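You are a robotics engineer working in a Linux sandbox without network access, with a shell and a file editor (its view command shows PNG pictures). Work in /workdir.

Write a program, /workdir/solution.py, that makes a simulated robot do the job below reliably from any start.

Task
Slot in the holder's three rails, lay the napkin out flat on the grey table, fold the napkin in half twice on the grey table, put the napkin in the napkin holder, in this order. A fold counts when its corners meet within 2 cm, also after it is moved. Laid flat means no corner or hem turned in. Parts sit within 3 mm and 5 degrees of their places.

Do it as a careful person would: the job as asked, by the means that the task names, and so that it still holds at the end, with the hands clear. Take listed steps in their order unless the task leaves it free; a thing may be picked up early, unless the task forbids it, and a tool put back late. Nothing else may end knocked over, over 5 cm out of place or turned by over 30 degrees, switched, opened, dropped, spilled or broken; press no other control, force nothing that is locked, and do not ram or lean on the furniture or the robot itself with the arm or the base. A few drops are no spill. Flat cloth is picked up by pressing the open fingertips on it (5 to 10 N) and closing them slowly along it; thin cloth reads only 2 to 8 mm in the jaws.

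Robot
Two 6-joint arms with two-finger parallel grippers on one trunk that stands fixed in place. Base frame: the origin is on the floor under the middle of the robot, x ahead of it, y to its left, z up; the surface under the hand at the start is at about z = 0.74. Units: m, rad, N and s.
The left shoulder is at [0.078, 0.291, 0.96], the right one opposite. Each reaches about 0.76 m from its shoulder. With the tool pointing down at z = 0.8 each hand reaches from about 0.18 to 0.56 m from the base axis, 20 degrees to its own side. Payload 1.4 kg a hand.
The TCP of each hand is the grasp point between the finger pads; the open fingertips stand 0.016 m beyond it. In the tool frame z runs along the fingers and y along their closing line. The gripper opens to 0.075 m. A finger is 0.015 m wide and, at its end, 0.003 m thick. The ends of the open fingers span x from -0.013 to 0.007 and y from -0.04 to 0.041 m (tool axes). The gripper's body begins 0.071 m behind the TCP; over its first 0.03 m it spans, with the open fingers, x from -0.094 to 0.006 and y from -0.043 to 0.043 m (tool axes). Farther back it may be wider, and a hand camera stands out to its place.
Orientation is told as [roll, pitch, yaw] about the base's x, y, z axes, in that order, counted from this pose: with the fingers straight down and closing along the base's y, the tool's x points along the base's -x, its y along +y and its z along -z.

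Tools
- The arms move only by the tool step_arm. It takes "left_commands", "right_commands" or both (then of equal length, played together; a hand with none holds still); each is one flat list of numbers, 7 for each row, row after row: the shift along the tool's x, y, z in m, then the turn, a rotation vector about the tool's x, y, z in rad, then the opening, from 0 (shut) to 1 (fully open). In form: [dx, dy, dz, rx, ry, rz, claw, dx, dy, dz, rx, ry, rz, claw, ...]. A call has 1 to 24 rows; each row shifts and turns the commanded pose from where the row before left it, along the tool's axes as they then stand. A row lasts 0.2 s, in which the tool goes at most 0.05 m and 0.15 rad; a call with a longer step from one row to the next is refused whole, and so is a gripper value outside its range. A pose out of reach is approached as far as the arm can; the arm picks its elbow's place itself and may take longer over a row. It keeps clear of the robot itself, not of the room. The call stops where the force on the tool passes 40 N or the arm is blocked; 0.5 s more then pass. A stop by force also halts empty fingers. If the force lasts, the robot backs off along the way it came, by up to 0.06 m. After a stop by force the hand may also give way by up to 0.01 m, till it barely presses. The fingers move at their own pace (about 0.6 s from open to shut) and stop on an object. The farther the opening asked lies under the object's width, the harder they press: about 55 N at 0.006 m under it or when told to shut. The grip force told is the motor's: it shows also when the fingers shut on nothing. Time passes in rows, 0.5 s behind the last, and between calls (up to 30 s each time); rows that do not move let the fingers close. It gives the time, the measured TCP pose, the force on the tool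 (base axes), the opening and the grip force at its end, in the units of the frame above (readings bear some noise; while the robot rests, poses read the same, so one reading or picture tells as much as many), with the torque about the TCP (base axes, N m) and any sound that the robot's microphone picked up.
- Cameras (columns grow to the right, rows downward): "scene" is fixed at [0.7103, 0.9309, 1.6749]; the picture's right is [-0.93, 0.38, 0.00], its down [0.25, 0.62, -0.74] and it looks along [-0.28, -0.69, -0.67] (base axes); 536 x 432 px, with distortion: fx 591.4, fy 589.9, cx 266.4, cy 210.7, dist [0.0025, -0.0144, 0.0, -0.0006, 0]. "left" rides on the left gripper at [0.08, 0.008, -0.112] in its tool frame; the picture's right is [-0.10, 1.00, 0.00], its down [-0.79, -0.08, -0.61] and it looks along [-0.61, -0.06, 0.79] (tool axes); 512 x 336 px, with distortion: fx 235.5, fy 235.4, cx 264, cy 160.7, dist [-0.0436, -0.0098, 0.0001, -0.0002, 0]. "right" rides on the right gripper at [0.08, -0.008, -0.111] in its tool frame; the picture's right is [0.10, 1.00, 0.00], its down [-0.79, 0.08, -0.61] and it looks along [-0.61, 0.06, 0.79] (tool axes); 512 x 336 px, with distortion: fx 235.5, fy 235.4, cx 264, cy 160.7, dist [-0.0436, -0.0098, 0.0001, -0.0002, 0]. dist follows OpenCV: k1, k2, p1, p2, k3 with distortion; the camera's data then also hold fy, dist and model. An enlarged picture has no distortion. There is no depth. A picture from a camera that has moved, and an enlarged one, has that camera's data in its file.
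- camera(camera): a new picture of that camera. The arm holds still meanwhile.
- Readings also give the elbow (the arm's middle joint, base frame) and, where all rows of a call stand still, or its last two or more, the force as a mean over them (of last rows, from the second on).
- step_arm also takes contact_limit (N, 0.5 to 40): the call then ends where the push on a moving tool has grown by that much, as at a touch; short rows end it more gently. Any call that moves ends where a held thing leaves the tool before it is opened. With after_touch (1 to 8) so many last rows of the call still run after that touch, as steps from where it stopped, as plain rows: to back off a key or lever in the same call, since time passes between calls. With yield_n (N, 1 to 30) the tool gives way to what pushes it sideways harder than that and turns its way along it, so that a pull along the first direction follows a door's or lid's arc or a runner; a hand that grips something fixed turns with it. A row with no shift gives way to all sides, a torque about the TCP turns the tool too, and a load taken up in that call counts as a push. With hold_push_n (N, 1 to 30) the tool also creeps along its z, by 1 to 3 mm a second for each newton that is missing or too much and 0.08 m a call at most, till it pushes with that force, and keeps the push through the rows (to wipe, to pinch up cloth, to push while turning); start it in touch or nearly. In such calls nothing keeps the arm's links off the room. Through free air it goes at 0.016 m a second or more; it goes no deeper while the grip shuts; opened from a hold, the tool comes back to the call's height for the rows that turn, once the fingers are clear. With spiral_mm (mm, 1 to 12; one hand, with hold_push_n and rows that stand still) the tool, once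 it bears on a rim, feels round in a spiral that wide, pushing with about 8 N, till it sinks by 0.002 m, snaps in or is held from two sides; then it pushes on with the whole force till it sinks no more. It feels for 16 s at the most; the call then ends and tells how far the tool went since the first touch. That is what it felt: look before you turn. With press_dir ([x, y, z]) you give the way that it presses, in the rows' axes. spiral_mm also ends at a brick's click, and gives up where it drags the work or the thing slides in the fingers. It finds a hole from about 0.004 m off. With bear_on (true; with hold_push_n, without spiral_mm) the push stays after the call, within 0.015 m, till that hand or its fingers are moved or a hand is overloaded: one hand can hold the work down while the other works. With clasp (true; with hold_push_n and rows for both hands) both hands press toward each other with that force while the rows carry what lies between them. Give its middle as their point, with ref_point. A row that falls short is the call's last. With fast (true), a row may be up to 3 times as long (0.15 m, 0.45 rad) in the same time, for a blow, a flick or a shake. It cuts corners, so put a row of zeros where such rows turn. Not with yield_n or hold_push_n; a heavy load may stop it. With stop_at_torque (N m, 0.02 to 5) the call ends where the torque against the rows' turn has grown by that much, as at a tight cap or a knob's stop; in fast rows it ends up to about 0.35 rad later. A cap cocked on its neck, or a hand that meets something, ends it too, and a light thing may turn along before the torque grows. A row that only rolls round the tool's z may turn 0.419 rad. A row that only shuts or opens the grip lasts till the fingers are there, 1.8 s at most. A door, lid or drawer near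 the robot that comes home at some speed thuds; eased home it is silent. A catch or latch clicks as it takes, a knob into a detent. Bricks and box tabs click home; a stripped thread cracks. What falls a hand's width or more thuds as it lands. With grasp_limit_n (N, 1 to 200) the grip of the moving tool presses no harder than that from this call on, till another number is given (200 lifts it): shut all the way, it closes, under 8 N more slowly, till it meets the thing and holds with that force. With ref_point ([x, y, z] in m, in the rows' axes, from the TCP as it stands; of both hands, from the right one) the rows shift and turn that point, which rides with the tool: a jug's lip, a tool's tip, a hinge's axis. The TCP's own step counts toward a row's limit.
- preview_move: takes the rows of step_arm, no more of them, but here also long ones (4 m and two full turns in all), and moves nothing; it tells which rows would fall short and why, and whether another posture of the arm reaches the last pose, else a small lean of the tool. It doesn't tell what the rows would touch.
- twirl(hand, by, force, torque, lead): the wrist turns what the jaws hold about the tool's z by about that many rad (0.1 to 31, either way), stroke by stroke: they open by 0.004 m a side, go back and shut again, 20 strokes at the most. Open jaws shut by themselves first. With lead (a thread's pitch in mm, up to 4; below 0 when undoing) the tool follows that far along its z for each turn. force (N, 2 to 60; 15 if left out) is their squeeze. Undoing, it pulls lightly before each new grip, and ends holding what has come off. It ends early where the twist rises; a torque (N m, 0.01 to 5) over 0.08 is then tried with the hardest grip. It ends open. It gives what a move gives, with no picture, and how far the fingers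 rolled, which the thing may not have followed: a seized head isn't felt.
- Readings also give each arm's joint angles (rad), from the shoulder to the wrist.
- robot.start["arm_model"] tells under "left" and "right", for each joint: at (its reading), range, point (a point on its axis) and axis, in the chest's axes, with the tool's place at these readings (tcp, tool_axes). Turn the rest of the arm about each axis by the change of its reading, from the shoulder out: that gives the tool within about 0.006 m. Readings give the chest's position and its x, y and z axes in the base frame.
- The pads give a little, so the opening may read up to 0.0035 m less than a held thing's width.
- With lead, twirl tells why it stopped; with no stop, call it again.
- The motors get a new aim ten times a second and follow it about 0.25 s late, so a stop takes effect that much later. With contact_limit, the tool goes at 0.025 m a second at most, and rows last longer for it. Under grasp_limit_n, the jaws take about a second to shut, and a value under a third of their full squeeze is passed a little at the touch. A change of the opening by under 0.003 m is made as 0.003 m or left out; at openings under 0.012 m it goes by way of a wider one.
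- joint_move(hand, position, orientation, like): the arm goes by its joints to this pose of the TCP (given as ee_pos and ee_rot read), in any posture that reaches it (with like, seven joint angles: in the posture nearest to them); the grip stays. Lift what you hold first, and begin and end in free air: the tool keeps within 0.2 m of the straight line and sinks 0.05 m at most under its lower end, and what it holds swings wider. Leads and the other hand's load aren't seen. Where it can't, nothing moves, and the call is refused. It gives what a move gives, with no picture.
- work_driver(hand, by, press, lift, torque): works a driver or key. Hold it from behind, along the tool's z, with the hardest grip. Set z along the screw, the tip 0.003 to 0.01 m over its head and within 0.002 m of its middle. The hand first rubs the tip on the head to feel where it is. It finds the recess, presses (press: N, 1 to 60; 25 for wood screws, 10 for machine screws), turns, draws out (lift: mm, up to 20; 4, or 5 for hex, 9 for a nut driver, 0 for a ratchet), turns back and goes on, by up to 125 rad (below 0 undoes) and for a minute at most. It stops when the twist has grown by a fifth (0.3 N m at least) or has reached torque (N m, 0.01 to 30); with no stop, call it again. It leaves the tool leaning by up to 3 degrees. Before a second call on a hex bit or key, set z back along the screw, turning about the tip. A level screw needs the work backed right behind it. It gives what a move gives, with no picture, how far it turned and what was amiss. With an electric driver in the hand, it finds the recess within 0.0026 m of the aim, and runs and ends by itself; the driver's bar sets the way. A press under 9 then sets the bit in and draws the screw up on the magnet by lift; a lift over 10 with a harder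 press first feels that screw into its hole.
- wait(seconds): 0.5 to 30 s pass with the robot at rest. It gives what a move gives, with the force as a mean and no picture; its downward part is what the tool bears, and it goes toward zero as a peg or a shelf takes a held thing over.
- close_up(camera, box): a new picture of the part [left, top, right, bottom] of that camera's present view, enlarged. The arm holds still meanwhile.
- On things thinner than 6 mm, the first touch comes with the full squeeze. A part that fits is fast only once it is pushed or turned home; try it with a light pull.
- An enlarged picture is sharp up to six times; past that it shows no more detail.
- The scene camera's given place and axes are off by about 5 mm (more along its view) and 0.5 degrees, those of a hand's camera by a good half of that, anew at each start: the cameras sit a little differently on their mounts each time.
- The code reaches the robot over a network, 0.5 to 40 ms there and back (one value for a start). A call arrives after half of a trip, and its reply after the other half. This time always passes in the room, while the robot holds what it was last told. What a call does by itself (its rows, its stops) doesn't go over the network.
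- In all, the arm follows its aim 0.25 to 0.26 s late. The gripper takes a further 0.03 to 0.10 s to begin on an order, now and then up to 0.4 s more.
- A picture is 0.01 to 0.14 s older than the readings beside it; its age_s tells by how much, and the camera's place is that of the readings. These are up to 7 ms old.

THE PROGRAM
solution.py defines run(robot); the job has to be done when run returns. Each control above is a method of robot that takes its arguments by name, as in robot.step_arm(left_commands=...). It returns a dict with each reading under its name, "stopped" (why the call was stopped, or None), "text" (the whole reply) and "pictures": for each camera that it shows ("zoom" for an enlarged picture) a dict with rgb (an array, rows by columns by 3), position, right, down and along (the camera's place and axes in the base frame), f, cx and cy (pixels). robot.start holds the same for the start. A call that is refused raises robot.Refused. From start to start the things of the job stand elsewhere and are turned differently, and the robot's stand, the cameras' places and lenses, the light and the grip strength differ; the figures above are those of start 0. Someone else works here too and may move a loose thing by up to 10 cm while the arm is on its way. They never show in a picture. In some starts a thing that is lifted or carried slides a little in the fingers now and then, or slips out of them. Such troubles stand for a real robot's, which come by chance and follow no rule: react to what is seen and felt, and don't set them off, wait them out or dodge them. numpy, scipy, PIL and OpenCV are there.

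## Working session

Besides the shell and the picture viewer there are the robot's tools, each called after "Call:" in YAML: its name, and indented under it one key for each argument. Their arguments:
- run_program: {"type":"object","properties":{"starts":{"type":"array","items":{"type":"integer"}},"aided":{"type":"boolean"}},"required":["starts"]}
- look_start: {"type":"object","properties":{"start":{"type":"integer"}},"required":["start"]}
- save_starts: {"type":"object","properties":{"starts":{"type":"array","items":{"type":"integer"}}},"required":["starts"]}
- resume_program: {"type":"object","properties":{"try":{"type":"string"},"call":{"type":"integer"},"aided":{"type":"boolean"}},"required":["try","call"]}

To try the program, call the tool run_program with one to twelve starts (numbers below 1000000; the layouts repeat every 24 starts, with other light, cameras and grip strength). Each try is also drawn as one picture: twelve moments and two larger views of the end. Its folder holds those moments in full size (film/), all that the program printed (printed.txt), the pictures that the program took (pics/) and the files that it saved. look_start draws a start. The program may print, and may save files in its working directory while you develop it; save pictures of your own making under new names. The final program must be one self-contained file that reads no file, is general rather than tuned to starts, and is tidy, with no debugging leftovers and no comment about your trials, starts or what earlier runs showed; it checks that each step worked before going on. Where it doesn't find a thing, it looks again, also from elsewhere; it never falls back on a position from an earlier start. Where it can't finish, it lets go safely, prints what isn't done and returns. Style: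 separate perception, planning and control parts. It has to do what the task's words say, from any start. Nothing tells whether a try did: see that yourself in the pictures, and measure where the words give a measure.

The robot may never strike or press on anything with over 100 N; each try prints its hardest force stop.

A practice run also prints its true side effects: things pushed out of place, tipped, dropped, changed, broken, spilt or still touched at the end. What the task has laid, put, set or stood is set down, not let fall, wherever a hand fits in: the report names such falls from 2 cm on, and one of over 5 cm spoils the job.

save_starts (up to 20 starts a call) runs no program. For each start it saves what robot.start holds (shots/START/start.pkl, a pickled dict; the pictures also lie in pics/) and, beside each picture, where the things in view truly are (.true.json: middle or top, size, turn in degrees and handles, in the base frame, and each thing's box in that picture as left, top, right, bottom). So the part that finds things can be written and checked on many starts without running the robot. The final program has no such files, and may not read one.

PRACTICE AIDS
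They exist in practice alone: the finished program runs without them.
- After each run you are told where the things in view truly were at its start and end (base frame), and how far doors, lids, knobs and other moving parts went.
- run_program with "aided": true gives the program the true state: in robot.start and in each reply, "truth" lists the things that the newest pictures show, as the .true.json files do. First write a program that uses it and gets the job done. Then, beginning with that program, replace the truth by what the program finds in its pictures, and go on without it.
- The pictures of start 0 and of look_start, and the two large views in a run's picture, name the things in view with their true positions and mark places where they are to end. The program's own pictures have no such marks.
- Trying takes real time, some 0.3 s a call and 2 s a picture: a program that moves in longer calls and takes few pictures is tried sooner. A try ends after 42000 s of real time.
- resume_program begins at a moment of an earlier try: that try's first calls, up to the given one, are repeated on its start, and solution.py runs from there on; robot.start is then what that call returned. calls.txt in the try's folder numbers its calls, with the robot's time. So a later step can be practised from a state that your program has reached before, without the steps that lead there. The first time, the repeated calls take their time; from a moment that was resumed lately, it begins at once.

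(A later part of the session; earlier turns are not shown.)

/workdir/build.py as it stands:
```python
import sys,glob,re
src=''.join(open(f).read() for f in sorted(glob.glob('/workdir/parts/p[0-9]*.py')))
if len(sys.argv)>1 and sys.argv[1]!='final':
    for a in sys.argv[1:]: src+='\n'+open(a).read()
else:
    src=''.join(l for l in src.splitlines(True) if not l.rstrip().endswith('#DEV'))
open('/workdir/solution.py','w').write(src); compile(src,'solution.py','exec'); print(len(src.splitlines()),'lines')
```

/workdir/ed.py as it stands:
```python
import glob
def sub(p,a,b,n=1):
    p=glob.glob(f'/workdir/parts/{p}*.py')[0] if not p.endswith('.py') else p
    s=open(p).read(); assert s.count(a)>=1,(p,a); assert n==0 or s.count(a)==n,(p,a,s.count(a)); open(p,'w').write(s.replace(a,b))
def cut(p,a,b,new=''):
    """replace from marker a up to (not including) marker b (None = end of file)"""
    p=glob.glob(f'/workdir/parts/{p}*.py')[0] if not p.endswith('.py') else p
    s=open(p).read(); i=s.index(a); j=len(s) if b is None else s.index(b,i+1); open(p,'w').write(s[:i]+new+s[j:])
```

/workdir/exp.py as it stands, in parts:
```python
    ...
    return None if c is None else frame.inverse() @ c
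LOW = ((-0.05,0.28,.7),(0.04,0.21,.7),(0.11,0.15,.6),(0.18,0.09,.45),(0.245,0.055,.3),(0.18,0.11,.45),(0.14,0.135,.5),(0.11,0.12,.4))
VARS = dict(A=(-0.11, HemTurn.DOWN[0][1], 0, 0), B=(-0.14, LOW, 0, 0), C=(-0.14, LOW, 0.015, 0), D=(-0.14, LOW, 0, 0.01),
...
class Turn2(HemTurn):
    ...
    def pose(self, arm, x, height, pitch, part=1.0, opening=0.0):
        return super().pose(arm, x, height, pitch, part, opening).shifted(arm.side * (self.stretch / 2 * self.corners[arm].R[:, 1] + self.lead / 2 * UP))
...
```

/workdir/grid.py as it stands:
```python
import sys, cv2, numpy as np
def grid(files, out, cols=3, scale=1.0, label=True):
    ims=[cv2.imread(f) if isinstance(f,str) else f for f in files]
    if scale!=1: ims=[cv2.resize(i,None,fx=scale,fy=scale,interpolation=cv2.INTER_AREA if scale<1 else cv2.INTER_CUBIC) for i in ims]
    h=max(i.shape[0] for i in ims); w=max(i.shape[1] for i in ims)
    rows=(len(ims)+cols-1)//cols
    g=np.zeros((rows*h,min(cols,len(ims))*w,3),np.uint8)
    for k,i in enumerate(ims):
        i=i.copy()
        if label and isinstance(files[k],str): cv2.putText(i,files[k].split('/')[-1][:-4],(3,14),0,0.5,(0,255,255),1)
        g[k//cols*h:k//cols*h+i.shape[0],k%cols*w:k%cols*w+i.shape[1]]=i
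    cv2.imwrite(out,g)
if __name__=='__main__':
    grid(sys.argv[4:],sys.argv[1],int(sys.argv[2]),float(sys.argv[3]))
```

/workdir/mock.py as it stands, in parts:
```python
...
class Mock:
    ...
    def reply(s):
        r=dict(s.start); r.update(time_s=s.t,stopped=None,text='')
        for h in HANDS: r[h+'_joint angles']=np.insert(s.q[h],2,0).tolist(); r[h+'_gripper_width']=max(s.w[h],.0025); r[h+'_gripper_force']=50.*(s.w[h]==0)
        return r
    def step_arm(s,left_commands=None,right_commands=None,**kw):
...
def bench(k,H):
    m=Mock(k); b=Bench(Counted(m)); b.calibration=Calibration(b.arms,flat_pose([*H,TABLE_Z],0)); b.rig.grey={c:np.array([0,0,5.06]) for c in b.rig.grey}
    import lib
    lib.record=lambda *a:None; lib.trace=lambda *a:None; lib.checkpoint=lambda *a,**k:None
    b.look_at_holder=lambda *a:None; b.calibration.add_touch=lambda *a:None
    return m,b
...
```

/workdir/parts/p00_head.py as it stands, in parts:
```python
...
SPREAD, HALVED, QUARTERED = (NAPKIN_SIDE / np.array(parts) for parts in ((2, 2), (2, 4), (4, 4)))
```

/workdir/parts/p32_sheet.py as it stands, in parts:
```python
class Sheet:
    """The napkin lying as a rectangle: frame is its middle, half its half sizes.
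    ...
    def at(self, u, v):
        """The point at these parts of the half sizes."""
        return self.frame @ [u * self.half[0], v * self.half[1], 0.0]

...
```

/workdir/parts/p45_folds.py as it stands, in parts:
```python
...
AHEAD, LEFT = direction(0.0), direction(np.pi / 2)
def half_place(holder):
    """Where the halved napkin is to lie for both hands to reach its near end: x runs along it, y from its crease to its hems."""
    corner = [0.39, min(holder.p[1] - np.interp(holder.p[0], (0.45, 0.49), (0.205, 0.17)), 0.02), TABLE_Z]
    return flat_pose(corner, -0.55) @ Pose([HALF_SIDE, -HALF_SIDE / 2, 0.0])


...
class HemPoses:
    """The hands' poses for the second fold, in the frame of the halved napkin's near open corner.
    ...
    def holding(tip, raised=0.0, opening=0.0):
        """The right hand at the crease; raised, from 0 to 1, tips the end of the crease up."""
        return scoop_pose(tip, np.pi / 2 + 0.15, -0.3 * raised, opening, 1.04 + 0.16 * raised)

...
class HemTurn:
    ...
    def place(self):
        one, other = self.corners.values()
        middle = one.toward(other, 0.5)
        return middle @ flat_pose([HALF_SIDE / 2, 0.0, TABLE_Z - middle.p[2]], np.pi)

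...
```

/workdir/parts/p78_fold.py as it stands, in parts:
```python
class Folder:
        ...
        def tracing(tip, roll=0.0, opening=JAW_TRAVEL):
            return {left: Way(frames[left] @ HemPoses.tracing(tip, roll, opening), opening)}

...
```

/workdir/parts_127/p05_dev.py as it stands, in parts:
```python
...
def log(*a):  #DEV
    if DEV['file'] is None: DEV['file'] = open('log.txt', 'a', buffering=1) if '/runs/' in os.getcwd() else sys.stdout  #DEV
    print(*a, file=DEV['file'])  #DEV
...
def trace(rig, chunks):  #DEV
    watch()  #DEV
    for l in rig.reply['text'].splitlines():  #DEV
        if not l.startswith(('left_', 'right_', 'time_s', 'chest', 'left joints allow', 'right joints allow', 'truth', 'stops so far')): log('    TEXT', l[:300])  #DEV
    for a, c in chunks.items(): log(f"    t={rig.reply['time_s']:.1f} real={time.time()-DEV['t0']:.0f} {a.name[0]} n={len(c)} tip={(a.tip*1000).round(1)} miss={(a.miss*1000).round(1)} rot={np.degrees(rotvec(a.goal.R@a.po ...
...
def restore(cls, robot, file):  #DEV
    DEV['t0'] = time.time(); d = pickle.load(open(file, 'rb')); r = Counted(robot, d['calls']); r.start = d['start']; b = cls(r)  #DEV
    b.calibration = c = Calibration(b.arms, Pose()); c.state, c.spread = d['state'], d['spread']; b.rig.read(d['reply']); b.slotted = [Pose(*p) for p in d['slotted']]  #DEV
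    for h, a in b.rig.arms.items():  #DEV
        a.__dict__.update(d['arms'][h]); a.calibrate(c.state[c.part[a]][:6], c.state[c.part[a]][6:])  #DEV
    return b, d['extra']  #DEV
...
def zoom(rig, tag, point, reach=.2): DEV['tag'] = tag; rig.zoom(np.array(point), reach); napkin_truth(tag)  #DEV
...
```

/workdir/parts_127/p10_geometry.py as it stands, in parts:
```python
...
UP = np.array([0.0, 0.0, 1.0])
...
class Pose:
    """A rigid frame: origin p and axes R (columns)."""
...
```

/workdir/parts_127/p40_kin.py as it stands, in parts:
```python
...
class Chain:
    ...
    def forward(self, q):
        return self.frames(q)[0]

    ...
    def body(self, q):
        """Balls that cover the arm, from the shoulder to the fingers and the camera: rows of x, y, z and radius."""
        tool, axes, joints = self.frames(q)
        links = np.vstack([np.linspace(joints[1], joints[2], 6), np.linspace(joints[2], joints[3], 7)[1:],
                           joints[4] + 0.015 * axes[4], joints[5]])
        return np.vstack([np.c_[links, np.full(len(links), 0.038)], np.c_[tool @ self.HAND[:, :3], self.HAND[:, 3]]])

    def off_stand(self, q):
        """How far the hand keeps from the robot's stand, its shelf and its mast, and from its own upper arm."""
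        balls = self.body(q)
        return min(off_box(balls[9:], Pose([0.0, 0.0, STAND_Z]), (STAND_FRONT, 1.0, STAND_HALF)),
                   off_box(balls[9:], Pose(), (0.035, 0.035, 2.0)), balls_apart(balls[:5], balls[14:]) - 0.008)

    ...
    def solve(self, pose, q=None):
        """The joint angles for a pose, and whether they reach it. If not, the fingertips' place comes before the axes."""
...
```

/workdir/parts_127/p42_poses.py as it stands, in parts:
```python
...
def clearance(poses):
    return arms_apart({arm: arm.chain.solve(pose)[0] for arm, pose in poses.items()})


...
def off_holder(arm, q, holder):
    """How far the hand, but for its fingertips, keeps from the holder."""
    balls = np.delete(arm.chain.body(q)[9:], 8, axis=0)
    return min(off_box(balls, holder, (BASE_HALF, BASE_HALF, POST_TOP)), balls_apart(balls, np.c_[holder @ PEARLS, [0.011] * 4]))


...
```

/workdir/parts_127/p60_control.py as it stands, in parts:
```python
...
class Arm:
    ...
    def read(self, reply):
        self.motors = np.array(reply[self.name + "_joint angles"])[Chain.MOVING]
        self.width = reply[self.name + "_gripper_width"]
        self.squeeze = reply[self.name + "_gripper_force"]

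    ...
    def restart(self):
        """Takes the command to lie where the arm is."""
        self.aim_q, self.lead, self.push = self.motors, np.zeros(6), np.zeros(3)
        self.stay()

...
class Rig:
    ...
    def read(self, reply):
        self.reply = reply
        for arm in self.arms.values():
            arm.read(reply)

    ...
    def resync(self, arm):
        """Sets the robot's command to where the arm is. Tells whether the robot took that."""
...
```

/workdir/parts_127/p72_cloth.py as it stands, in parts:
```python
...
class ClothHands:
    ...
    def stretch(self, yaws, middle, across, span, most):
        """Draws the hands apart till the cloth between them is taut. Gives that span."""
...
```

```bash
cd /workdir && cat parts/p74*
```

```text
class Spreader:
    """Lays the napkin out flat: takes two corners, lets it hang from them and draws it down on the table.

    The pinched hem lands turned in. It is slid over the table's edge, where it falls open, and drawn back."""

    HANG, FREE = 0.32, NAPKIN_SIDE - Grip.CREST - 0.031
    ACROSS = direction(np.pi / 2)
    TRIANGLE = ((0.365, 0.28, 0.8), (0.245, 0.21, 0.6), (0.165, 0.16, 0.3), (0.08, 0.08, -0.1), (0.0, 0.012, -0.5))
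    ONE_LAYER, SKEW = 0.00235, 0.005

    def __init__(self, bench):
        self.bench, self.rig, self.hands = bench, bench.rig, ClothHands(bench)
        self.shun, self.slides, self.combs, self.turns, self.pulls = [], 0, 0, 0, 0

    def lay_flat(self, corners=(), anew=False):
        """Gives the napkin as a sheet, once it lies flat. Of a folded one, corners lists where it is open. Anew, it is taken up in any case."""
        bench, best, stale = self.bench, 0.0, 0
        self.shun, self.combs, self.turns, self.slides, self.pulls = [(corner, -5.0) for corner in corners], 2, 0, 0, 0
        for number in itertools.count():
            if bench.out_of_time():
                raise Halt("the time for it has run out")
            sheet = None if anew and number == 0 else bench.see_sheet(Pose(self.middle), SPREAD)
            if sheet is not None and (self.square(sheet) or self.true_up(sheet)):
                continue
            if sheet is not None and sheet.is_neat(SPREAD):
                checkpoint(bench, f'flat_{DEV["calls"]}'); log('FLAT'); log('SKEW', round(sheet.skew * 1000))  #DEV
                return Sheet(sheet.frame, SPREAD)
            DEV['tag'] = f'survey{number}'  #DEV
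            napkin, self.pulls = bench.find_napkin(self.middle), 0
            checkpoint(bench, f'round_{DEV["calls"]}')  #DEV
            share = napkin.area / NAPKIN_SIDE ** 2
            log(f'AREA {share:.2f}')  #DEV
            if self.take_out(napkin, number) or self.comb(napkin) or share > 0.85 and self.turn(sheet):
                continue
            if share < 0.6 or stale > (2 if best < 0.88 else 6):
                self.unfurl(napkin)
                best, stale = 0.0, 0
            elif self.take_hem(napkin):
                best, stale = (share, 0) if share > best + 0.04 else (best, stale + 1)
            if self.hands.holding():
                log('TOW')  #DEV
                self.tow(max(self.hands.holding(), key=lambda arm: arm.width))

    def take_out(self, napkin, number):
        """Tows a napkin that lies in the holder out onto the table. Tells whether it lay there."""
        bench, arm, holder = self.bench, self.rig.left, self.bench.holder
        if np.abs(holder.inverse() @ napkin.centre)[:2].max() > BASE_HALF - 0.02:
            return False
        spot = np.clip(holder.inverse() @ napkin.spots(direction(-2.36 + 1.2 * np.sin(2 * number)))[0], -0.065, 0.065)
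        raised = pinch_pose(arm, holder @ at_height(spot, POST_TOP), heading(outward(arm, holder.p)), 0.8, holder)[0]
        log('TAKEOUT', spot, raised is not None)  #DEV
        if raised is None:
            return False
        pose = raised.shifted((BASE_TOP - POST_TOP) * UP)
        bench.rest([self.rig.right])
        bench.travel({arm: hovering(pose)}, Grip.NARROW)
        if not self.hands.pinch({arm: pose}, Grip.NARROW + 0.01 * (number % 2)):
            self.rig.go(arm, arm.goal.shifted(0.14 * UP), speed=0.02, free=False)
            self.tow(arm)
        return True

    def comb(self, napkin):
        """Opens the hem of a napkin that was just laid, or draws in what then still hangs over the edge. Tells whether it did."""
        comb, strokes = Comb(self.bench.arms, napkin, self.bench.holder), None
        if comb.spread and self.combs == 0:
            strokes = comb.push_and_pull(self.middle)
        elif comb.spread and self.combs == 1 and comb.nears.min() < comb.edge + 0.005:
            strokes = [comb.pull(self.middle)]
        self.combs += 1
        if not strokes or not all(strokes):
            return False
        self.hands.press_along(*strokes)
        return True

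    def square(self, sheet):
        """Slides a spread sheet that lies askew, or is neat but out of place, to its place. Tells whether it did."""
        astray = abs(sheet.frame.yaw) > 0.27 or sheet.is_neat(SPREAD) and norm(sheet.frame.p - self.middle) > 0.05
        if not astray or not sheet.is_spread() or self.slides > 1:
            return False
        strokes = plan_turn(self.bench.arms, [sheet.frame, flat_pose(self.middle, -0.15 * sheet.frame.yaw)], self.bench.holder)
        log('SLIDE-SQUARE', bool(strokes))  #DEV
        if strokes:
            self.hands.press_along(*strokes)
            self.slides += 1
        return bool(strokes)

    def true_up(self, sheet):
        """Draws a spread sheet's weave straight, where it is so far awry that the corners would miss. Tells whether it did.

        The skew that it aims at makes up for the outer layer's longer way round the second fold."""
        by = np.clip(self.SKEW - sheet.skew, -0.02, 0.02)
        if abs(by) < 0.006 or self.pulls > 1 or not sheet.is_spread(0.157) or np.nanmax(sheet.faults) > 0.018:
            return False
        strokes = plan_shear(self.bench.arms, sheet, by, self.bench.holder)
        log('SHEAR', round(sheet.skew * 1000), bool(strokes), sheet.is_neat(SPREAD))  #DEV
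        if strokes:
            self.hands.press_along(strokes)
            self.pulls += 1
        return bool(strokes)

    def turn(self, sheet):
        """Gives a spread sheet a quarter turn that brings a flap toward the table's edge, to be opened there. Tells whether it did.

        A flap that has been over the edge is folded upward: then the far hem is to be taken, which turns the sheet over."""
        if sheet is None or not sheet.is_spread(0.13):
            return False
        flaps = sheet.frame.inverse() @ sheet.ragged(SPREAD)
        far = flaps[flaps[:, 0] > -0.1]
        if abs(self.turns) == 3 or len(far) == 0 and sheet.has_size(SPREAD):
            self.shun += [(sheet.at(-1, side), 4.0) for side in (-1, 1)]
            log('FLIP')  #DEV
            return False
        way = np.sign(self.turns) or (-1 if far[:, 1].sum() < 0 else 1)
        frames = [sheet.frame, flat_pose(self.middle - 0.04 * self.ACROSS, way * np.pi / 4), flat_pose(self.middle, way * 1.65)]
        strokes = plan_turn(self.bench.arms, frames, self.bench.holder)
        log('TURN', way, bool(strokes))  #DEV
        if strokes:
            self.hands.press_along(*strokes)
            self.turns, self.combs, self.slides = self.turns + way, 0, 0
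        return bool(strokes)

    @property
    def near(self):
        """How far ahead the near hem is to lie, for the left hand to reach the far one."""
        x, y, _ = self.bench.holder.p
        return max(np.interp(y, (0.15, 0.2), (0.22, 0.245)), x - TABLE_BEFORE + 0.008)

    @property
    def last(self):
        """How far ahead the hands end when they lay the napkin down."""
        return max(self.bench.holder.p[0] - TABLE_BEFORE + 0.035, NEAREST_X)

    @property
    def middle(self):
        return self.place(self.near + NAPKIN_SIDE / 2, 0.0)

    def place(self, x, height, width=NAPKIN_SIDE):
        """The middle of a hem that lies across the table, beside the holder."""
        return np.array([x, min(self.bench.holder.p[1] - BASE_HALF - 0.04, 0.04) - max(width, NAPKIN_SIDE) / 2, TABLE_Z + height])

    def aim(self, grips):
        """Hovers over the grips and finds their tips again from close by. Tells whether the cloth is still there."""
        self.bench.travel({grip.arm: hovering(grip.pose) for grip in grips}, JAW_TRAVEL)
        DEV['tag'] = 'hover'  #DEV
        for grip in grips:
            sight = Sight(self.rig.look(grip.arm.name))
            region = np.linalg.norm(TABLE_CHART.points(TABLE_Z) - grip.point, axis=-1) < 0.06
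            near = [corner for corner in sight.corners(region)
                    if norm(corner.point - grip.corner.point) < 0.04 and corner.inward @ grip.corner.inward > 0.6]
            corner = min(near, key=lambda c: c.flaw + 50 * norm(c.point - grip.corner.point), default=None)
            if corner is not None and corner.flaw < 3.5:
                log('  re-aim', grip.arm.name, ((corner.point - grip.corner.point) * 1000).round(), f'{grip.corner.flaw:.1f} -> {corner.flaw:.1f}')  #DEV
                corner.flaw = min(corner.flaw, grip.corner.flaw)
                grip.corner = corner
            if not grip.place(sight.cloth | ~sight.known & region, self.bench.holder):
                return False
        return True

    def take(self, grips):
        """Pinches the cloth at the grips. Gives those that hold it."""
        empty = grips
        for tilt in (0.0, 0.02, -0.02):
            if not empty or not self.aim(empty):
                break
            arms = self.hands.pinch({grip.arm: tilted(grip.pose, tilt) for grip in empty}, grips[0].opening,
                                    [grip.arm for grip in empty if grip.corner.flaw < 1.8])
            empty = [grip for grip in empty if grip.arm in arms]
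        if empty: log('TAKE failed')  #DEV
        self.shun += [(grip.corner.point, 1.5) for grip in empty]
        return [grip for grip in grips if grip not in empty]

    def tow(self, arm):
        """Lets the napkin hang from one hand and lays it down across the table."""
        first, last = self.place(0.42, self.HANG) + 0.1 * self.ACROSS, self.place(0.42, 0.015) - 0.2 * self.ACROSS
        if arm is self.rig.left:
            first[1], last[1] = max(last[1], -0.22), first[1] + 0.03
        yaw = np.clip(tool_yaw(arm.goal), *np.sort([-1.6 * arm.side, 0.6 * arm.side]))
        self.rig.go(self.rig.other(arm), opening=JAW_TRAVEL)
        self.bench.rest([self.rig.other(arm)])
        self.bench.travel({arm: carry_pose(first, yaw)})
        self.rig.go(arm, carry_pose(last, yaw), speed=0.03)
        self.hands.let_go([arm], 0.04)

    def hang(self, yaws):
        """Lifts both hands and turns them to these yaws, till the cloth hangs across between them. Draws it taut, and gives that span."""
        rig, hands, top = self.rig, self.hands, self.place(self.last + 0.285, self.HANG)
        begin = {arm: tool_yaw(arm.goal) for arm in yaws}
        line, middle = rig.left.tip - rig.right.tip, at_height((rig.left.tip + rig.right.tip) / 2, TABLE_Z + 0.12)
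        span = min(norm(line) - 0.005, 0.33)
        rig.move({arm: Way(arm.goal.shifted(0.08 * UP)) for arm in yaws},
                 *[hands.abreast({arm: begin[arm] + part * (yaws[arm] - begin[arm]) for arm in yaws}, middle + part * (top - middle),
                                 direction(heading(line) + part * wrap(np.pi / 2 - heading(line))), span + part * max(0.0, 0.18 - span))
                   for part in (0.25, 0.5, 0.75, 1.0)], speed=0.03)
        span = hands.stretch(yaws, top, self.ACROSS, max(span, 0.18), 0.4)
        zoom(rig, 'z-hang', top - 0.15 * UP, 0.2); log(f'HANG span {span:.3f} yaws {np.round(list(yaws.values()), 2)}')  #DEV
        return span

    def draw_down(self, yaws, span, stations):
        """Takes both hands through stations: how far before their last one, how high, and the tilt. Tells whether they keep the napkin."""
        if len(self.hands.holding()) == 2:
            self.rig.move(*[self.hands.abreast(yaws, self.place(self.last + x, height, span + 0.025), self.ACROSS, span, tilt)
                            for x, height, tilt in stations], speed=0.025, free=False)
        return len(self.hands.holding()) == 2

    def lay(self, yaws):
        """Hangs the napkin up between the hands, draws it down on the table toward the robot, and lets go of it.

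        A bunch, of which little trails on the table, might slip over the edge: that is set down well before it."""
        self.shun, self.combs, self.turns, self.slides = [], 0, 0, 0
        span = self.hang(yaws)
        descent = np.linspace((self.FREE - 0.03, self.FREE - 0.015, 0.56), (0.0, 0.012, -0.5), 5)
        if not self.draw_down(yaws, span, [(0.365, self.FREE + 0.04, 0.8), (0.365, self.FREE + 0.02, 0.8), *descent[:3]]):
            return
        DEV['tag'] = 'trail'  #DEV
        napkin = Napkin([Sight(self.rig.look(hand)) for hand in HANDS], self.bench.keep_out)
        trailing = napkin.found and napkin.area * (napkin.points[:, 0] > self.last + 0.2).mean()
        log(f'LYING {trailing:.3f}')  #DEV
        if self.draw_down(yaws, span, descent[3:] if trailing > 0.0045 else [(0.11, 0.015, 0.0)]):
            self.hands.let_go(list(yaws))

    def take_hem(self, napkin):
        """Takes the napkin up by the likeliest hem and lays it down again. False if it has only slid that hem nearer."""
        bench, holder = self.bench, self.bench.holder
        hems = likely_hems(napkin, self.shun)
        cost, grips = choose_grips(napkin, hems, bench.arms, holder)
        log('  hems', [(round(c, 1), a.point[:2].round(2).tolist(), b.point[:2].round(2).tolist()) for c, a, b in hems[:3]], round(cost, 1))  #DEV
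        if hems and cost > hems[0][0] + 1.2 and self.slides < 2:
            motion = bring_within_reach(napkin, *hems[0][1:], holder)
            if self.hands.slide(napkin.spots(unit(motion @ napkin.centre - napkin.centre)), motion):
                self.shun, self.slides = [(motion @ place, cost) for place, cost in self.shun], self.slides + 1
                return False
        if grips: log('GRIPS', [(g.corner.point[:2].round(3).tolist(), round(g.corner.flaw, 1), round(float(g.cost), 2)) for g in grips], f"toward{'f' * bool(np.cross(grips[1].point - grips[0].point, napkin.centre - grips[0].point)[2] < 0)}{'*' * hold_hem(grips)}:{corner_ids(grips)}")  #DEV
        held, self.slides = self.take(grips), 0
        if len(held) == 2:
            self.lay({grip.arm: grip.yaw for grip in held})
        elif held:
            self.hands.unpinch([held[0].arm], Grip.WIDE)
        return True

    def glance(self, arm, target, yaw):
        """The napkin as this hand's camera sees it from over the target."""
        self.bench.travel({arm: view_pose(arm, target, yaw, 0.33, 0.4) or rest_pose(arm)}, JAW_TRAVEL)
        DEV['tag'] = 'glance-' + arm.name  #DEV
        return Napkin([Sight(self.rig.look(arm.name))], self.bench.keep_out)

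    def take_edge(self, napkin):
        """Pinches a single layer, if it can, with the right hand where that reaches the napkin. Gives the grip that holds, or None."""
        grips = choose_edge(napkin, self.rig.right, self.bench.holder, self.shun) or choose_edge(napkin, self.rig.left, self.bench.holder, self.shun)
        if grips is None:
            raise Halt("the napkin lies out of reach")
        self.bench.rest([self.rig.other(grips[0].arm)])
        for grip in grips:
            log('GRIPS', [(g.corner.point[:2].round(3).tolist(), round(g.corner.flaw, 1), round(float(g.cost), 2)) for g in [grip]], f"U:{corner_ids([grip])}")  #DEV
            if self.take([grip]):
                if grip.arm.width < self.ONE_LAYER or grip is grips[-1]:
                    return grip
                self.hands.unpinch([grip.arm], Grip.NARROW)
        return None

    def take_far_end(self, yaw):
        """The right hand lets the napkin hang and draws it down in a line. Tells whether the left one then takes the end that hung lowest."""
        holder, (left, right) = self.bench.holder, self.bench.arms
        foot = np.array([self.last + 0.12, min(holder.p[1] - 0.16, 0.06), TABLE_Z])
        self.rig.go(right, right.goal.shifted(0.1 * UP))
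        self.bench.travel({right: dangling(right, foot + 0.42 * UP, yaw)})
        zoom(self.rig, 'z-dangle', foot + 0.2 * UP, 0.25)  #DEV
        self.rig.go(right, carry_pose(foot + [0.0, -0.35, 0.09], yaw), speed=0.025, free=False)
        if not self.hands.holding():
            return False
        napkin = self.glance(left, foot - 0.12 * self.ACROSS, -1.2)
        grips = choose_end(napkin, left, right, holder) if napkin.found else []
        log('CATCH', corner_ids(grips) or 'none')  #DEV
        return bool(self.take(grips))

    def unfurl(self, napkin):
        """Gets hold of a hem however the napkin lies, and lays it down by that.

        Whatever it hangs from, its lowest point is a corner. Held up by both, its lowest point is a corner next to that one.
        That lands on top, and so comes up untwisted, if the corner by the first grip points away from the robot."""
        bench, holder, (left, right) = self.bench, self.bench.holder, self.bench.arms
        grip = self.take_edge(napkin)
        if grip is None or grip.arm is left:
            return
        self.shun, yaws = [], {left: -np.pi / 2, right: grip.yaw_ahead}
        if not self.take_far_end(yaws[right]) or not self.draw_down(yaws, self.hang(yaws) - 0.015, self.TRIANGLE):
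            return
        self.hands.let_go([right])
        self.rig.go(left, leaning_off(left, holder), speed=0.02)
        napkin = self.glance(right, self.place(self.last + 0.17, 0.0), 1.2)
        grips = choose_apex(napkin, right, left, holder) if napkin.found else []
        log('APEX', f"{np.linalg.norm(corners_true() - left.tip, axis=1).argmin() if corners_true() is not None else ''}{corner_ids(grips)}")  #DEV
        if self.take(grips) and left in self.hands.holding():
            self.lay(yaws | {right: grips[0].yaw})
```

```bash
cd /workdir && cat parts/p72* && sed -n 60,221p parts/p70*
```

```text
# =============================================================================
# The job: handling cloth
# =============================================================================

def tilted(pose, angle):
    """The pose with one finger lowered and the other raised."""
    return pose.turned(angle * unit(np.cross(pose.R[:, 1], UP)), pose @ FINGERTIP)


class ClothHands:
    """Pinches, lifts and lays the napkin."""

    PRESS = 8.0
    HOLDS = 0.0006

    def __init__(self, bench):
        self.bench, self.rig, self.drifts = bench, bench.rig, {}

    def holding(self):
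        return [arm for arm in self.bench.arms if arm.opening == 0 and arm.width > self.HOLDS]

    def touch_down(self, poses):
        """Lowers the fingertips from just over the table onto it. Gives the poses at the height where they stand."""
        for depth in (0.006, 0.014):
            down = {arm: Way(pose.shifted(-depth * UP)) for arm, pose in poses.items()
                    if depth < 0.01 or arm.miss[2] > -0.003}
            if down and not self.rig.move(down, speed=0.006, free=False):
                break
        for arm in poses:
            arm.stay()
        return {arm: tip_pose(arm.tip, pose.R) for arm, pose in poses.items()}

    def rock(self, standing, on_table=()):
        """Presses the standing fingertips down, and rocks them till both bear."""
        self.rig.move(*[{arm: Way(tilted(pose, 0.01 * part), push=-self.PRESS * UP) for arm, pose in standing.items()}
                        for part in (1.0, 1.1, -1.0, -1.1, 0.0, 0.1)], speed=0.05, free=False)
        for arm in standing:
            log('  pressed', arm.name, ((arm.tip - standing[arm] @ FINGERTIP) * 1000).round(1), 'tilt %.1f' % np.degrees(arm.pose.R[2, 1]))  #DEV
            if arm in on_table:
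                self.bench.calibration.add_touch(arm, TABLE_Z + 0.001)
            arm.stay()
            arm.lead[:3] = 0.0

    def pinch(self, poses, opening, on_table=(), within=np.inf):
        """Presses the open fingertips on the cloth, within so much of their places, and shuts them. Gives the arms that hold none.

        drifts then tells how far each hand was drawn toward the finger that bore harder."""
        rig = self.rig
        if not rig.move({arm: Way(pose.shifted(0.015 * UP), opening) for arm, pose in poses.items()}, speed=0.025, settle=0.002):
            self.withdraw(poses)
            return list(poses)
        standing = self.touch_down(poses)
        slips = {arm: at_height(standing[arm].p - pose.p, 0.0) for arm, pose in poses.items()}
        log('  slips', {a.name: (s @ poses[a].R[:, 1] * 1000).round(1) for a, s in slips.items()})  #DEV
        if any(abs(slips[arm] @ pose.R[:, 1]) > within for arm, pose in poses.items()):
            rig.move({arm: Way(arm.goal.shifted(0.012 * UP)) for arm in poses}, speed=0.012)
            rig.move({arm: Way(pose.shifted(0.015 * UP - slips[arm])) for arm, pose in poses.items()}, speed=0.025, settle=0.002)
            standing = self.touch_down({arm: pose.shifted(-slips[arm]) for arm, pose in poses.items()})
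            log('  slips', {a.name: ((standing[a].p - p.p) @ p.R[:, 1] * 1000).round(1) for a, p in poses.items()})  #DEV
        self.rock(standing, on_table)
        ends, tips = {arm: arm.goal for arm in poses}, {arm: arm.tip for arm in poses}
        for press in self.PRESS * np.array([0.9, 0.4, 0.1, -0.1]):
            done = rig.move({arm: Way(end, 0.0, -press * UP) for arm, end in ends.items()},
                            *[{arm: Way(push=-(press - less) * UP) for arm in poses} for less in (0.4, 0.8)],
                            speed=0.009, free=False)
            if done and all(arm.squeeze > 30 or arm.width < self.HOLDS for arm in poses):
                break
        self.drifts = {arm: (arm.tip - tip) @ arm.pose.R[:, 1] for arm, tip in tips.items()}
        rig.move({arm: Way(arm.goal.shifted(0.012 * UP)) for arm in poses}, speed=0.012)
        peep(rig, 'shut', poses)  #DEV
        log('  widths', {a.name: a.width for a in poses}, opening, 'drifts', [round(1000 * float(d), 1) for d in self.drifts.values()])  #DEV
        return [arm for arm in poses if arm not in self.holding()]

    def unpinch(self, arms, opening):
        """Undoes a pinch: the fingertips press the cloth flat again as they open."""
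        self.rig.move({arm: Way(arm.goal.shifted(-0.012 * UP), push=-4.0 * UP) for arm in arms},
                      {arm: Way(opening=opening, push=-4.2 * UP) for arm in arms}, speed=0.009, free=False)
        self.withdraw(arms)

    def withdraw(self, arms):
        for arm in arms:
            arm.stay()
        self.rig.move({arm: Way(arm.goal.shifted(0.015 * UP)) for arm in arms},
                      {arm: Way(backed_off(arm.goal.shifted(0.04 * UP), 0.04)) for arm in arms}, speed=0.025)

    def let_go(self, arms, opening=0.04):
        self.rig.move({arm: Way(arm.goal.shifted(0.001 * UP), opening) for arm in arms},
                      *[{arm: Way(arm.goal.shifted(rise * UP)) for arm in arms} for rise in (0.002, 0.004)], speed=0.025)
        self.withdraw(arms)

    def put_down(self):
        """Lowers what the hands still hold to the table, and lets go of it."""
        arms = self.holding()
        if arms:
            drop = min(arm.tip[2] - TABLE_Z - 0.01 - 0.02 * abs(arm.pose.R[2, 1]) for arm in arms)
            low = {arm: arm.goal.shifted(-drop * UP) for arm in arms}
            self.rig.move({arm: Way(pose) for arm, pose in low.items()}, speed=0.015, free=False)
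            self.rig.move({arm: Way(opening=0.04) for arm in arms}, {arm: Way(backed_off(arm.goal, 0.07)) for arm in arms}, speed=0.015, free=False)

    def bear_on(self, poses):
        self.rig.move({arm: Way(pose.shifted(0.015 * UP)) for arm, pose in poses.items()}, speed=0.025, settle=0.003)
        self.rock(self.touch_down(poses))

    def press_along(self, *strokes):
        """Presses the open fingertips on the cloth, and takes it along through strokes, each a list of poses for each arm.

        The hands go from one stroke to the next in turn, so that one of them always holds the cloth down."""
        for number, paths in enumerate(strokes):
            firsts = {arm: poses[0] for arm, poses in paths.items()}
            if number == 0:
                self.bench.travel({arm: hovering(pose) for arm, pose in firsts.items()}, 0.06)
                self.bear_on(firsts)
            else:
                for arm, pose in firsts.items():
                    self.rig.move({arm: Way(arm.goal.shifted(0.025 * UP))}, {arm: Way(pose.shifted(0.03 * UP))}, speed=0.025, free=False)
                    self.bear_on({arm: pose})
            slips = {arm: arm.tip - pose @ FINGERTIP for arm, pose in firsts.items()}
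            self.rig.move(*[{arm: Way(pose.shifted(slips[arm]), push=-6.0 * UP) for arm, pose in zip(paths, poses)}
                            for poses in list(zip(*paths.values()))[1:]], speed=0.012, free=False)
            if len(paths) > 1: zoom(self.rig, 'z-comb', [.37, -.13, .74], .25)  #DEV
            if len(strokes) > 1 and number == 0 and 'release' in DEV: self.withdraw(paths); self.rig.robot.wait(seconds=2); zoom(self.rig, 'z-comb-free', [.37, -.13, .74], .25)  #DEV
        self.withdraw(strokes[-1])

    def slide(self, spots, motion, then=None):
        """Slides the cloth by a motion and then on by a shift, with one hand on one of these spots. Tells whether a hand could."""
        paths = plan_slide(self.bench.arms, spots, motion, self.bench.holder, then)
        log('SLIDE', paths and [(a.name, (p[0] @ FINGERTIP).round(3), (p[-1] @ FINGERTIP).round(3), round(motion.yaw, 2)) for a, p in paths.items()])  #DEV
        if paths:
            self.bench.rest([arm for arm in self.bench.arms if arm not in paths])
            self.press_along(paths)
        return bool(paths)

    @staticmethod
    def abreast(yaws, middle, across, span, tilt=0.0):
        """The leg that holds the hands so far apart about a middle; across points to the left hand.

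        tilt leans the fingers away from the robot. They lean toward each other as the span and the arms' reach need it."""
        leg = {}
        for arm, yaw in yaws.items():
            tip = middle + arm.side * span / 2 * across
            lean = np.clip(max(4 * (0.28 - span), 9 * (norm((tip - arm.chain.base)[:2]) - 0.485)), 0.0, 0.6)
            leg[arm] = Way(tip_pose(tip, rot(-tilt * across) @ tool_axes(yaw, -arm.side * lean * across)))
        return leg

    def stretch(self, yaws, middle, across, span, most):
        """Draws the hands apart till the cloth between them is taut. Gives that span."""
        left, right = self.rig.left, self.rig.right
        reached = (left.tip - right.tip) @ across
        while span < most and len(self.holding()) == 2:
            span, before = min(span + 0.015, most), reached
            self.rig.move(self.abreast(yaws, middle, across, span), speed=0.015, free=False)
            reached = (left.tip - right.tip) @ across
            log(f'  stretch {span:.3f} reached {reached:.3f}', left.width, right.width)  #DEV
            if reached < span - 0.014 or reached < min(span - 0.006, before + 0.008):
                return reached - 0.004
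        return span
            return None
        seen, agree, spread = fit_holder(view, guess, np.r_[[0.02] * 3, [0.08] * 3],
                                         rails=[guess @ place for place in self.slotted], pearls=PEARLS if anew else ())
        log(f'  holder {arm.name} score {score:.2f} agree {agree}', len(DEBUG.get('pearls', ())))  #DEV
        if agree < (50 if anew else 90):
            return None
        if anew:
            self.calibration.forget_holder(seen)
        self.calibration.add_holder(arm, view, seen, spread)
        return seen

    def look_at_holder(self, arm, yaw=0.0):
        """Finds the holder again. Gives a picture of the whole of it, and its pose in that picture."""
        for turn in yaw + np.array([0.0, 0.0, 0.3, -0.3, 0.6]):
            pose = view_pose(arm, self.holder.p - 0.04 * direction(turn), turn, 0.36, 0.55)
            if pose is not None:
                self.travel({arm: pose}, JAW_TRAVEL)
                view, before = self.rig.look(arm.name), self.holder
                seen = self.sight_holder(arm, view, anew=True)
                if seen is not None and norm(self.holder.p - before.p) < 0.025:
                    return view, seen
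        raise Halt("the holder was lost from sight")

    def find_holder(self):
        """Finds the holder, and learns from pictures of it where the hands truly are."""
        DEV['tag'] = 'cal'  #DEV
        self.rest(self.arms)
        holder, score = max((spot_holder(self.rig.look(camera)) for camera in ("scene",) + HANDS), key=lambda s: s[1])
        if score < 0.15:
            raise Halt("the holder was not found")
        self.calibration = Calibration(self.arms, holder)
        for arm in (self.rig.right, self.rig.left):
            views = []
            for turn, height in ((0.0, 0.36), (1.3, 0.34), (0.7, 0.25), (-0.7, 0.25), (-1.4, 0.34)):
                pose = view_pose(arm, self.holder.p, heading(outward(arm, self.holder.p)) + turn * arm.side, height)
                if pose is not None:
                    self.travel({arm: pose})
                    views.append(self.rig.look(arm.name))
                    self.sight_holder(arm, views[-1])
            self.calibration.add_fingertips(arm, views)
            if arm is self.rig.right:
                self.rest([arm])
        log('CAL', (self.calibration.state * 1000).round(0))  #DEV
        self.place_scene_camera()

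    def clear_view(self, points):
        """Takes the arms out of the scene camera's view of these points."""
        self.rest(self.arms, lambda arm: out_of_sight(arm, self.rig.scene.pose.p, points))

    def place_scene_camera(self):
        """Learns from the holder where the scene camera truly is."""
        self.clear_view(self.holder @ box_corners(np.zeros(3), (BASE_HALF, BASE_HALF, 0.0)))
        view = self.rig.look("scene")
        guess, score = spot_holder(view, self.holder)
        seen, agree, _ = fit_holder(view, guess, np.r_[[0.02] * 3, [0.009] * 3], reaches=(4, 3, 2))
        log(f'SCENE score {score:.2f} agree {agree}', (seen.error_to(self.holder) * 1000).round())  #DEV
        if agree > 80 and norm(seen.p - self.holder.p) < 0.05:
            self.rig.scene_error = self.holder @ seen.inverse()

    def sight_of(self, view, z):
        """What a picture shows of cloth at this height, clear of the holder's posts and rails."""
        rail = np.vstack([box_corners(np.zeros(3), RAIL_HALF * [part, 1, 1]) for part in (0.2, 0.6, 1.0)])
        view.mark_hulls(self.holder, POSTS + [place @ rail for place in self.slotted], 0.0)
        return Sight(view, z)

    def sheet_in(self, view, place, half):
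        """The napkin as a sheet of about these half sizes that is turned most like this place, or None."""
        layers = np.prod(SPREAD / half)
        sheet = measure_sheet(self.sight_of(view, place.p[2] + 0.002 * layers), half, place.yaw, self.keep_out)
        napkin_truth(f'check{layers:.0f}'); fold_truth(f'GAPS{layers:.0f}')  #DEV
        if sheet: f = sheet.faults; log('SHEET', (sheet.frame.p[:2] * 1000).round(), round(sheet.frame.yaw, 2), (sheet.half * 2000).round(), 'rim', np.sort(f[np.isfinite(f)] * 1000)[::-1][:5].round(), 'unseen', np.isnan(f).sum(), 'place', (place.p[:2] * 1000).round(), round(place.yaw, 2))  #DEV
        return sheet

    def look_over(self, arm, sheet, yaw, z):
        """The sheet, which stands so high, as this arm's camera sees it from above. None if it is not there."""
        pose = view_pose(arm, sheet.frame.p - (sheet.half[1] - 0.08) * direction(yaw), yaw, 0.3, 0.25)
        if pose is None:
            return sheet
        self.travel({arm: pose}, JAW_TRAVEL)
        DEV['tag'] = 'over'  #DEV
        seen = sheet.measured(self.sight_of(self.rig.look(arm.name), z))
        if seen: log('  over', arm.name, ((sheet.frame.inverse() @ seen.frame).p * 1000).round(1), round(seen.frame.yaw - sheet.frame.yaw, 3), (seen.half * 2000).round(), (seen.faults[:4] * 1000).round())  #DEV
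        return seen if seen is not None and norm(seen.frame.p - sheet.frame.p) < 0.04 else None

    def see_sheet(self, place, half):
        """The napkin about this place on the table as a sheet, or None. A hand looks at a corner that the scene camera can't see."""
        self.clear_view(Sheet(place, half + 0.02).rim)
        DEV['tag'] = 'z-check'  #DEV
        sheet = self.sheet_in(self.rig.zoom(place.p, half[0] + 0.085), place, half)
        if sheet is not None and sheet.has_size(half) and len(sheet.ragged(half)) == 0:
            hidden = sheet.rim[np.isnan(sheet.faults) & Sheet.CORNERS] - sheet.frame.p
            for arm in [arm for arm in self.arms if (arm.side * hidden[:, 1] > 0).any()]:
                seen = self.look_over(arm, sheet, -0.7 * arm.side, TABLE_Z + 0.003)
                sheet.faults = np.where(np.isnan(sheet.faults), (seen or sheet).faults, sheet.faults)
        return sheet

    def view_corner(self, arm, sheet, part, yaw, height, slant):
        """A picture of a quarter from this side, aimed so far toward its open corner. None if the arm can't take it."""
        pose = view_pose(arm, sheet.at(part, -part), yaw, height, slant)
        if pose is None:
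            return None
        self.travel({arm: pose}, JAW_TRAVEL)
        DEV['tag'] = 'w-' + ('holder' if sheet.frame.p[2] > TABLE_Z + .004 else 'table') + ('-top' if slant < 1 else '-low')  #DEV
        return self.rig.look(arm.name)

    def measure_quarter(self, arm, place, yaw):
        """The quarter about this place and how far apart its corners lie, as seen from above. None unless it shows to lie neatly."""
        view = self.view_corner(arm, Sheet(place, QUARTERED), 0.6, yaw, 0.3, 0.3)
        sheet = view and self.sheet_in(view, place, QUARTERED)
        if sheet is None or not sheet.has_size(QUARTERED) or len(sheet.ragged(QUARTERED)):
            return None
        sheet = Sheet(Pose(at_height(sheet.frame.p, place.p[2]), sheet.frame.R), sheet.half)
        corner = flat_pose(sheet.at(1, -1), sheet.frame.yaw - np.pi / 4)
        DEV['tag'] = 's' + DEV['tag'][1:]  #DEV
        corners = layer_corners(self.rig.zoom(corner @ [-0.014, 0.0, 0.0], 0.05, arm.name, view), corner)
        c = corners_true(); log('GAP', DEV['tag'][2:], 99 if corners is None else round(1000 * widest_gap(corners)), 'true', 0 if c is None else round(1000 * widest_gap(c)))  #DEV
        return None if corners is None else (sheet, widest_gap(corners))

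    def check_quarter(self, arm, place, yaws, within):
        """The quarter about this place, if it lies neatly and its corners meet within so much; else None.

        The hand looks toward these yaws in turn, till it has measured that."""
        for yaw in yaws:
            measured = self.measure_quarter(arm, place, yaw)
            if measured is not None:
                return measured[0] if measured[1] < within else None
        return None

    def hides_corner(self, arm, sheet, inward):
        """Whether a quarter's upper layers hide a corner that lies too far back, as a look this way at one of its open sides shows."""
        view = self.view_corner(arm, sheet, 0.87, heading(inward), 0.17, 1.2)
        corner = Pose(sheet.at(1, -1), np.c_[sheet.frame.R @ [1, -1, 0] + inward, inward, UP])
        DEV['tag'] = 's' + DEV['tag'][1:]  #DEV
        return view is not None and ends_short(self.rig.zoom(corner @ [-0.02, 0.0, 0.0], 0.045, arm.name, view), corner)

    def find_napkin(self, near):
        """Surveys the table round this place, then the holder, and then the table's far end."""
        for place in (near, self.holder.p - [0.05, 0.08, 0.0], near - [0.0, 0.25, 0.0]):
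            napkin = self.survey(place)
            if napkin is not None and napkin.found:
                return napkin
        raise Halt("the napkin was not found")

    def survey(self, near):
        """Looks at the napkin from both sides, and again where part of it was not seen."""
        rig, sights, napkin = self.rig, [], None
        goals = {arm: view_pose(arm, near + [0.0, 0.1 * arm.side, 0.0], -arm.side * np.pi / 2, 0.36, 0.5)
                 for arm in self.arms}
        for _ in range(5):
            goals = {arm: pose for arm, pose in goals.items() if pose is not None}
            if not goals:
                break
            self.travel(goals, JAW_TRAVEL)
            sights += [Sight(rig.look(arm.name)) for arm in goals]
            napkin = Napkin(sights, self.keep_out)
            if not napkin.found or len(napkin.unseen) < 40:
                break
            gap = napkin.unseen[np.linalg.norm(napkin.unseen - napkin.unseen.mean(axis=0), axis=1).argmin()]
            arm = rig.left if gap[1] > 0.05 else rig.right
            self.rest([rig.other(arm)])
            goals = {arm: view_pose(arm, gap, heading(outward(arm, gap)), 0.35)}
        return napkin
```

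```bash
cd /workdir && grep -c Spreader2 exp.py; cat >> exp.py <<'EOF'
class Spreader2(Spreader):
    laying = False
    def lay(self, yaws):
        self.laying = True
        try: super().lay(yaws)
        finally: self.laying = False
    def hang(self, yaws):
        span = super().hang(yaws); rig = self.rig
        if not self.laying or len(self.hands.holding()) < 2 or span > 0.255 and max(a.width for a in self.bench.arms) < 0.0022: return span
        top = self.place(self.last + 0.285, self.HANG)
        steps = [[-.11, 0, 0], [.11, 0, 0]] * 2 + [[-.06, 0, 0]] * 2 + [[.06, 0, 0]] * 2 + [[-.06, 0, .06], [0, 0, -.1], [0, 0, .1], [0, 0, -.1], [.03, 0, .02], [.03, 0, .02]] + [[0, 0, 0]] * 4
        rows = {a.name + '_commands': [float(v) for s in steps for v in (*(a.told.forward(a.aim_q).R.T @ s), 0, 0, 0, 0)] for a in self.bench.arms}
        rig.read(rig.robot.step_arm(**rows, fast=True)); trace(rig, {a: steps for a in self.bench.arms})
        if rig.reply['stopped'] or 'out of reach' in rig.reply['text']:
            for a in self.bench.arms: a.restart(); rig.resync(a)
        after = self.hands.stretch(yaws, top, self.ACROSS, span - 0.01, 0.4)
        zoom(rig, 'z-shaken', top - 0.15 * UP, 0.2); log(f'SHAKEN {span:.3f} {after:.3f}', [a.width for a in self.bench.arms])
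        return after
Spreader = Spreader2
EOF
python - <<'EOF'
from ed import *
sub('p74','stale > (2 if best < 0.88 else 6)','stale > (1 if best < 0.88 else 6)')
EOF
python build.py exp.py && cat > t101.py <<'EOF'
from lib import *
exec(open('exp.py').read())
class R: start=None; Refused=Exception
for run in ('128_start323','128_start318','128_start322','128_start321'):
  b,_=restore(Bench,R,glob.glob(f'runs/{run}/ck_round*')[0]); L,Rr=b.arms
  hp=half_place(b.holder); own=Pose(Sheet(hp,HALVED).at(-1,1),hp.R)@Pose(-.012*AHEAD)
  for a,p in ((L,HemPoses.tracing(HemPoses.GRIP,0,0)),(Rr,HemPoses.holding([.032,-.135,.03]))): a.goal=own@p
  t=Turn2({L:own,Rr:own},{L:np.array([.03,-.042,0]),Rr:np.array([.044,.03,0])})
  out=[]
  for st in ((0.03,.25,.7),(-.14,.32,.7))+LOW:
      P={a:t.pose(a,*st) for a in b.arms}; S={a:a.chain.solve(p) for a,p in P.items()}
      out.append(f"{st[0]}:"+''.join(a.name[0] for a in S if not S[a][1])+f" st{min(a.chain.off_stand(S[a][0]) for a in S)*1000:.0f} ho{off_holder(L,S[L][0],b.holder)*1000:.0f} z{min((B[:,2]-B[:,3]).min() for B in [np.delete(a.chain.body(S[a][0]),[17,18],0) for a in S])*1000-740:.0f} c{clearance(P)*1000:.0f} |")
  print(run,*out)
EOF
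python t101.py; ls runs | tail -14; df -h /workdir | tail -1
```

```text
0
3375 lines
  cal chi 0.0 err [0. 0. 0.]
  cal chi 0.0 err [0. 0. 0.]
128_start323 0.03: st84 ho274 z179 c80 | -0.14: st102 ho365 z182 c80 | -0.05: st87 ho306 z182 c80 | 0.04: st88 ho241 z139 c80 | 0.11: st100 ho204 z92 c78 | 0.18:r st123 ho147 z53 c77 | 0.245:r st169 ho118 z36 c77 | 0.18:r st120 ho165 z72 c77 | 0.14: st106 ho188 z88 c78 | 0.11: st125 ho166 z84 c77 |
  cal chi 0.0 err [0. 0. 0.]
  cal chi 0.0 err [0. 0. 0.]
128_start318 0.03:lr st70 ho249 z182 c80 | -0.14:r st43 ho330 z182 c80 | -0.05:r st53 ho274 z182 c80 | 0.04:r st71 ho214 z148 c80 | 0.11:r st91 ho171 z101 c78 | 0.18:lr st113 ho116 z56 c77 | 0.245:lr st163 ho59 z42 c77 | 0.18:lr st111 ho135 z79 c77 | 0.14:r st99 ho159 z96 c77 | 0.11:r st95 ho136 z86 c77 |
  cal chi 0.0 err [0. 0. 0.]
  cal chi 0.0 err [0. 0. 0.]
128_start322 0.03:r st73 ho270 z182 c80 | -0.14:r st49 ho318 z182 c80 | -0.05:r st56 ho278 z182 c80 | 0.04:r st74 ho237 z144 c80 | 0.11:r st93 ho186 z98 c78 | 0.18:r st115 ho127 z51 c77 | 0.245:lr st164 ho110 z39 c77 | 0.18:r st113 ho146 z76 c77 | 0.14:r st101 ho168 z93 c77 | 0.11: st100 ho153 z84 c77 |
  cal chi 0.0 err [0. 0. 0.]
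  cal chi 0.0 err [0. 0. 0.]
128_start321 0.03: st84 ho253 z179 c80 | -0.14: st102 ho355 z182 c80 | -0.05: st86 ho290 z182 c80 | 0.04: st88 ho217 z139 c80 | 0.11: st100 ho173 z92 c78 | 0.18:r st123 ho132 z53 c77 | 0.245:r st168 ho90 z36 c77 | 0.18:r st119 ho152 z59 c78 | 0.14: st106 ho166 z88 c78 | 0.11: st125 ho137 z84 c77 |
127_start295
127_start298
128_start317
128_start318
128_start319
128_start321
128_start322
128_start323
128_start325
128_start330
128_start332
128_start334
128_start343
128_start346
/dev/vda        252G   19G   64G  23% /
```

```bash
cd /workdir && sed -i 's/(0.18,0.09,.45),(0.245,0.055,.3),(0.18,0.11,.45)/(0.18,0.09,.35),(0.245,0.055,.2),(0.18,0.11,.4)/' exp.py && python build.py exp.py && python -c "
import ast;ast.parse(open('solution.py').read())" && grep -n "def zoom" solution.py && grep -n "^class Folder\|^Folder =\|^Spreader =\|^def run" solution.py
```

```text
3375 lines
90:def zoom(rig, tag, point, reach=.2): DEV['tag'] = tag; rig.zoom(np.array(point), reach); napkin_truth(tag)  #DEV
1866:    def zoom(self, point, reach, camera="scene", view=None):
2901:class Folder:
3275:def run(robot):
3308:class Folder2(Folder):
3356:Folder = Folder2
3375:Spreader = Spreader2
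```

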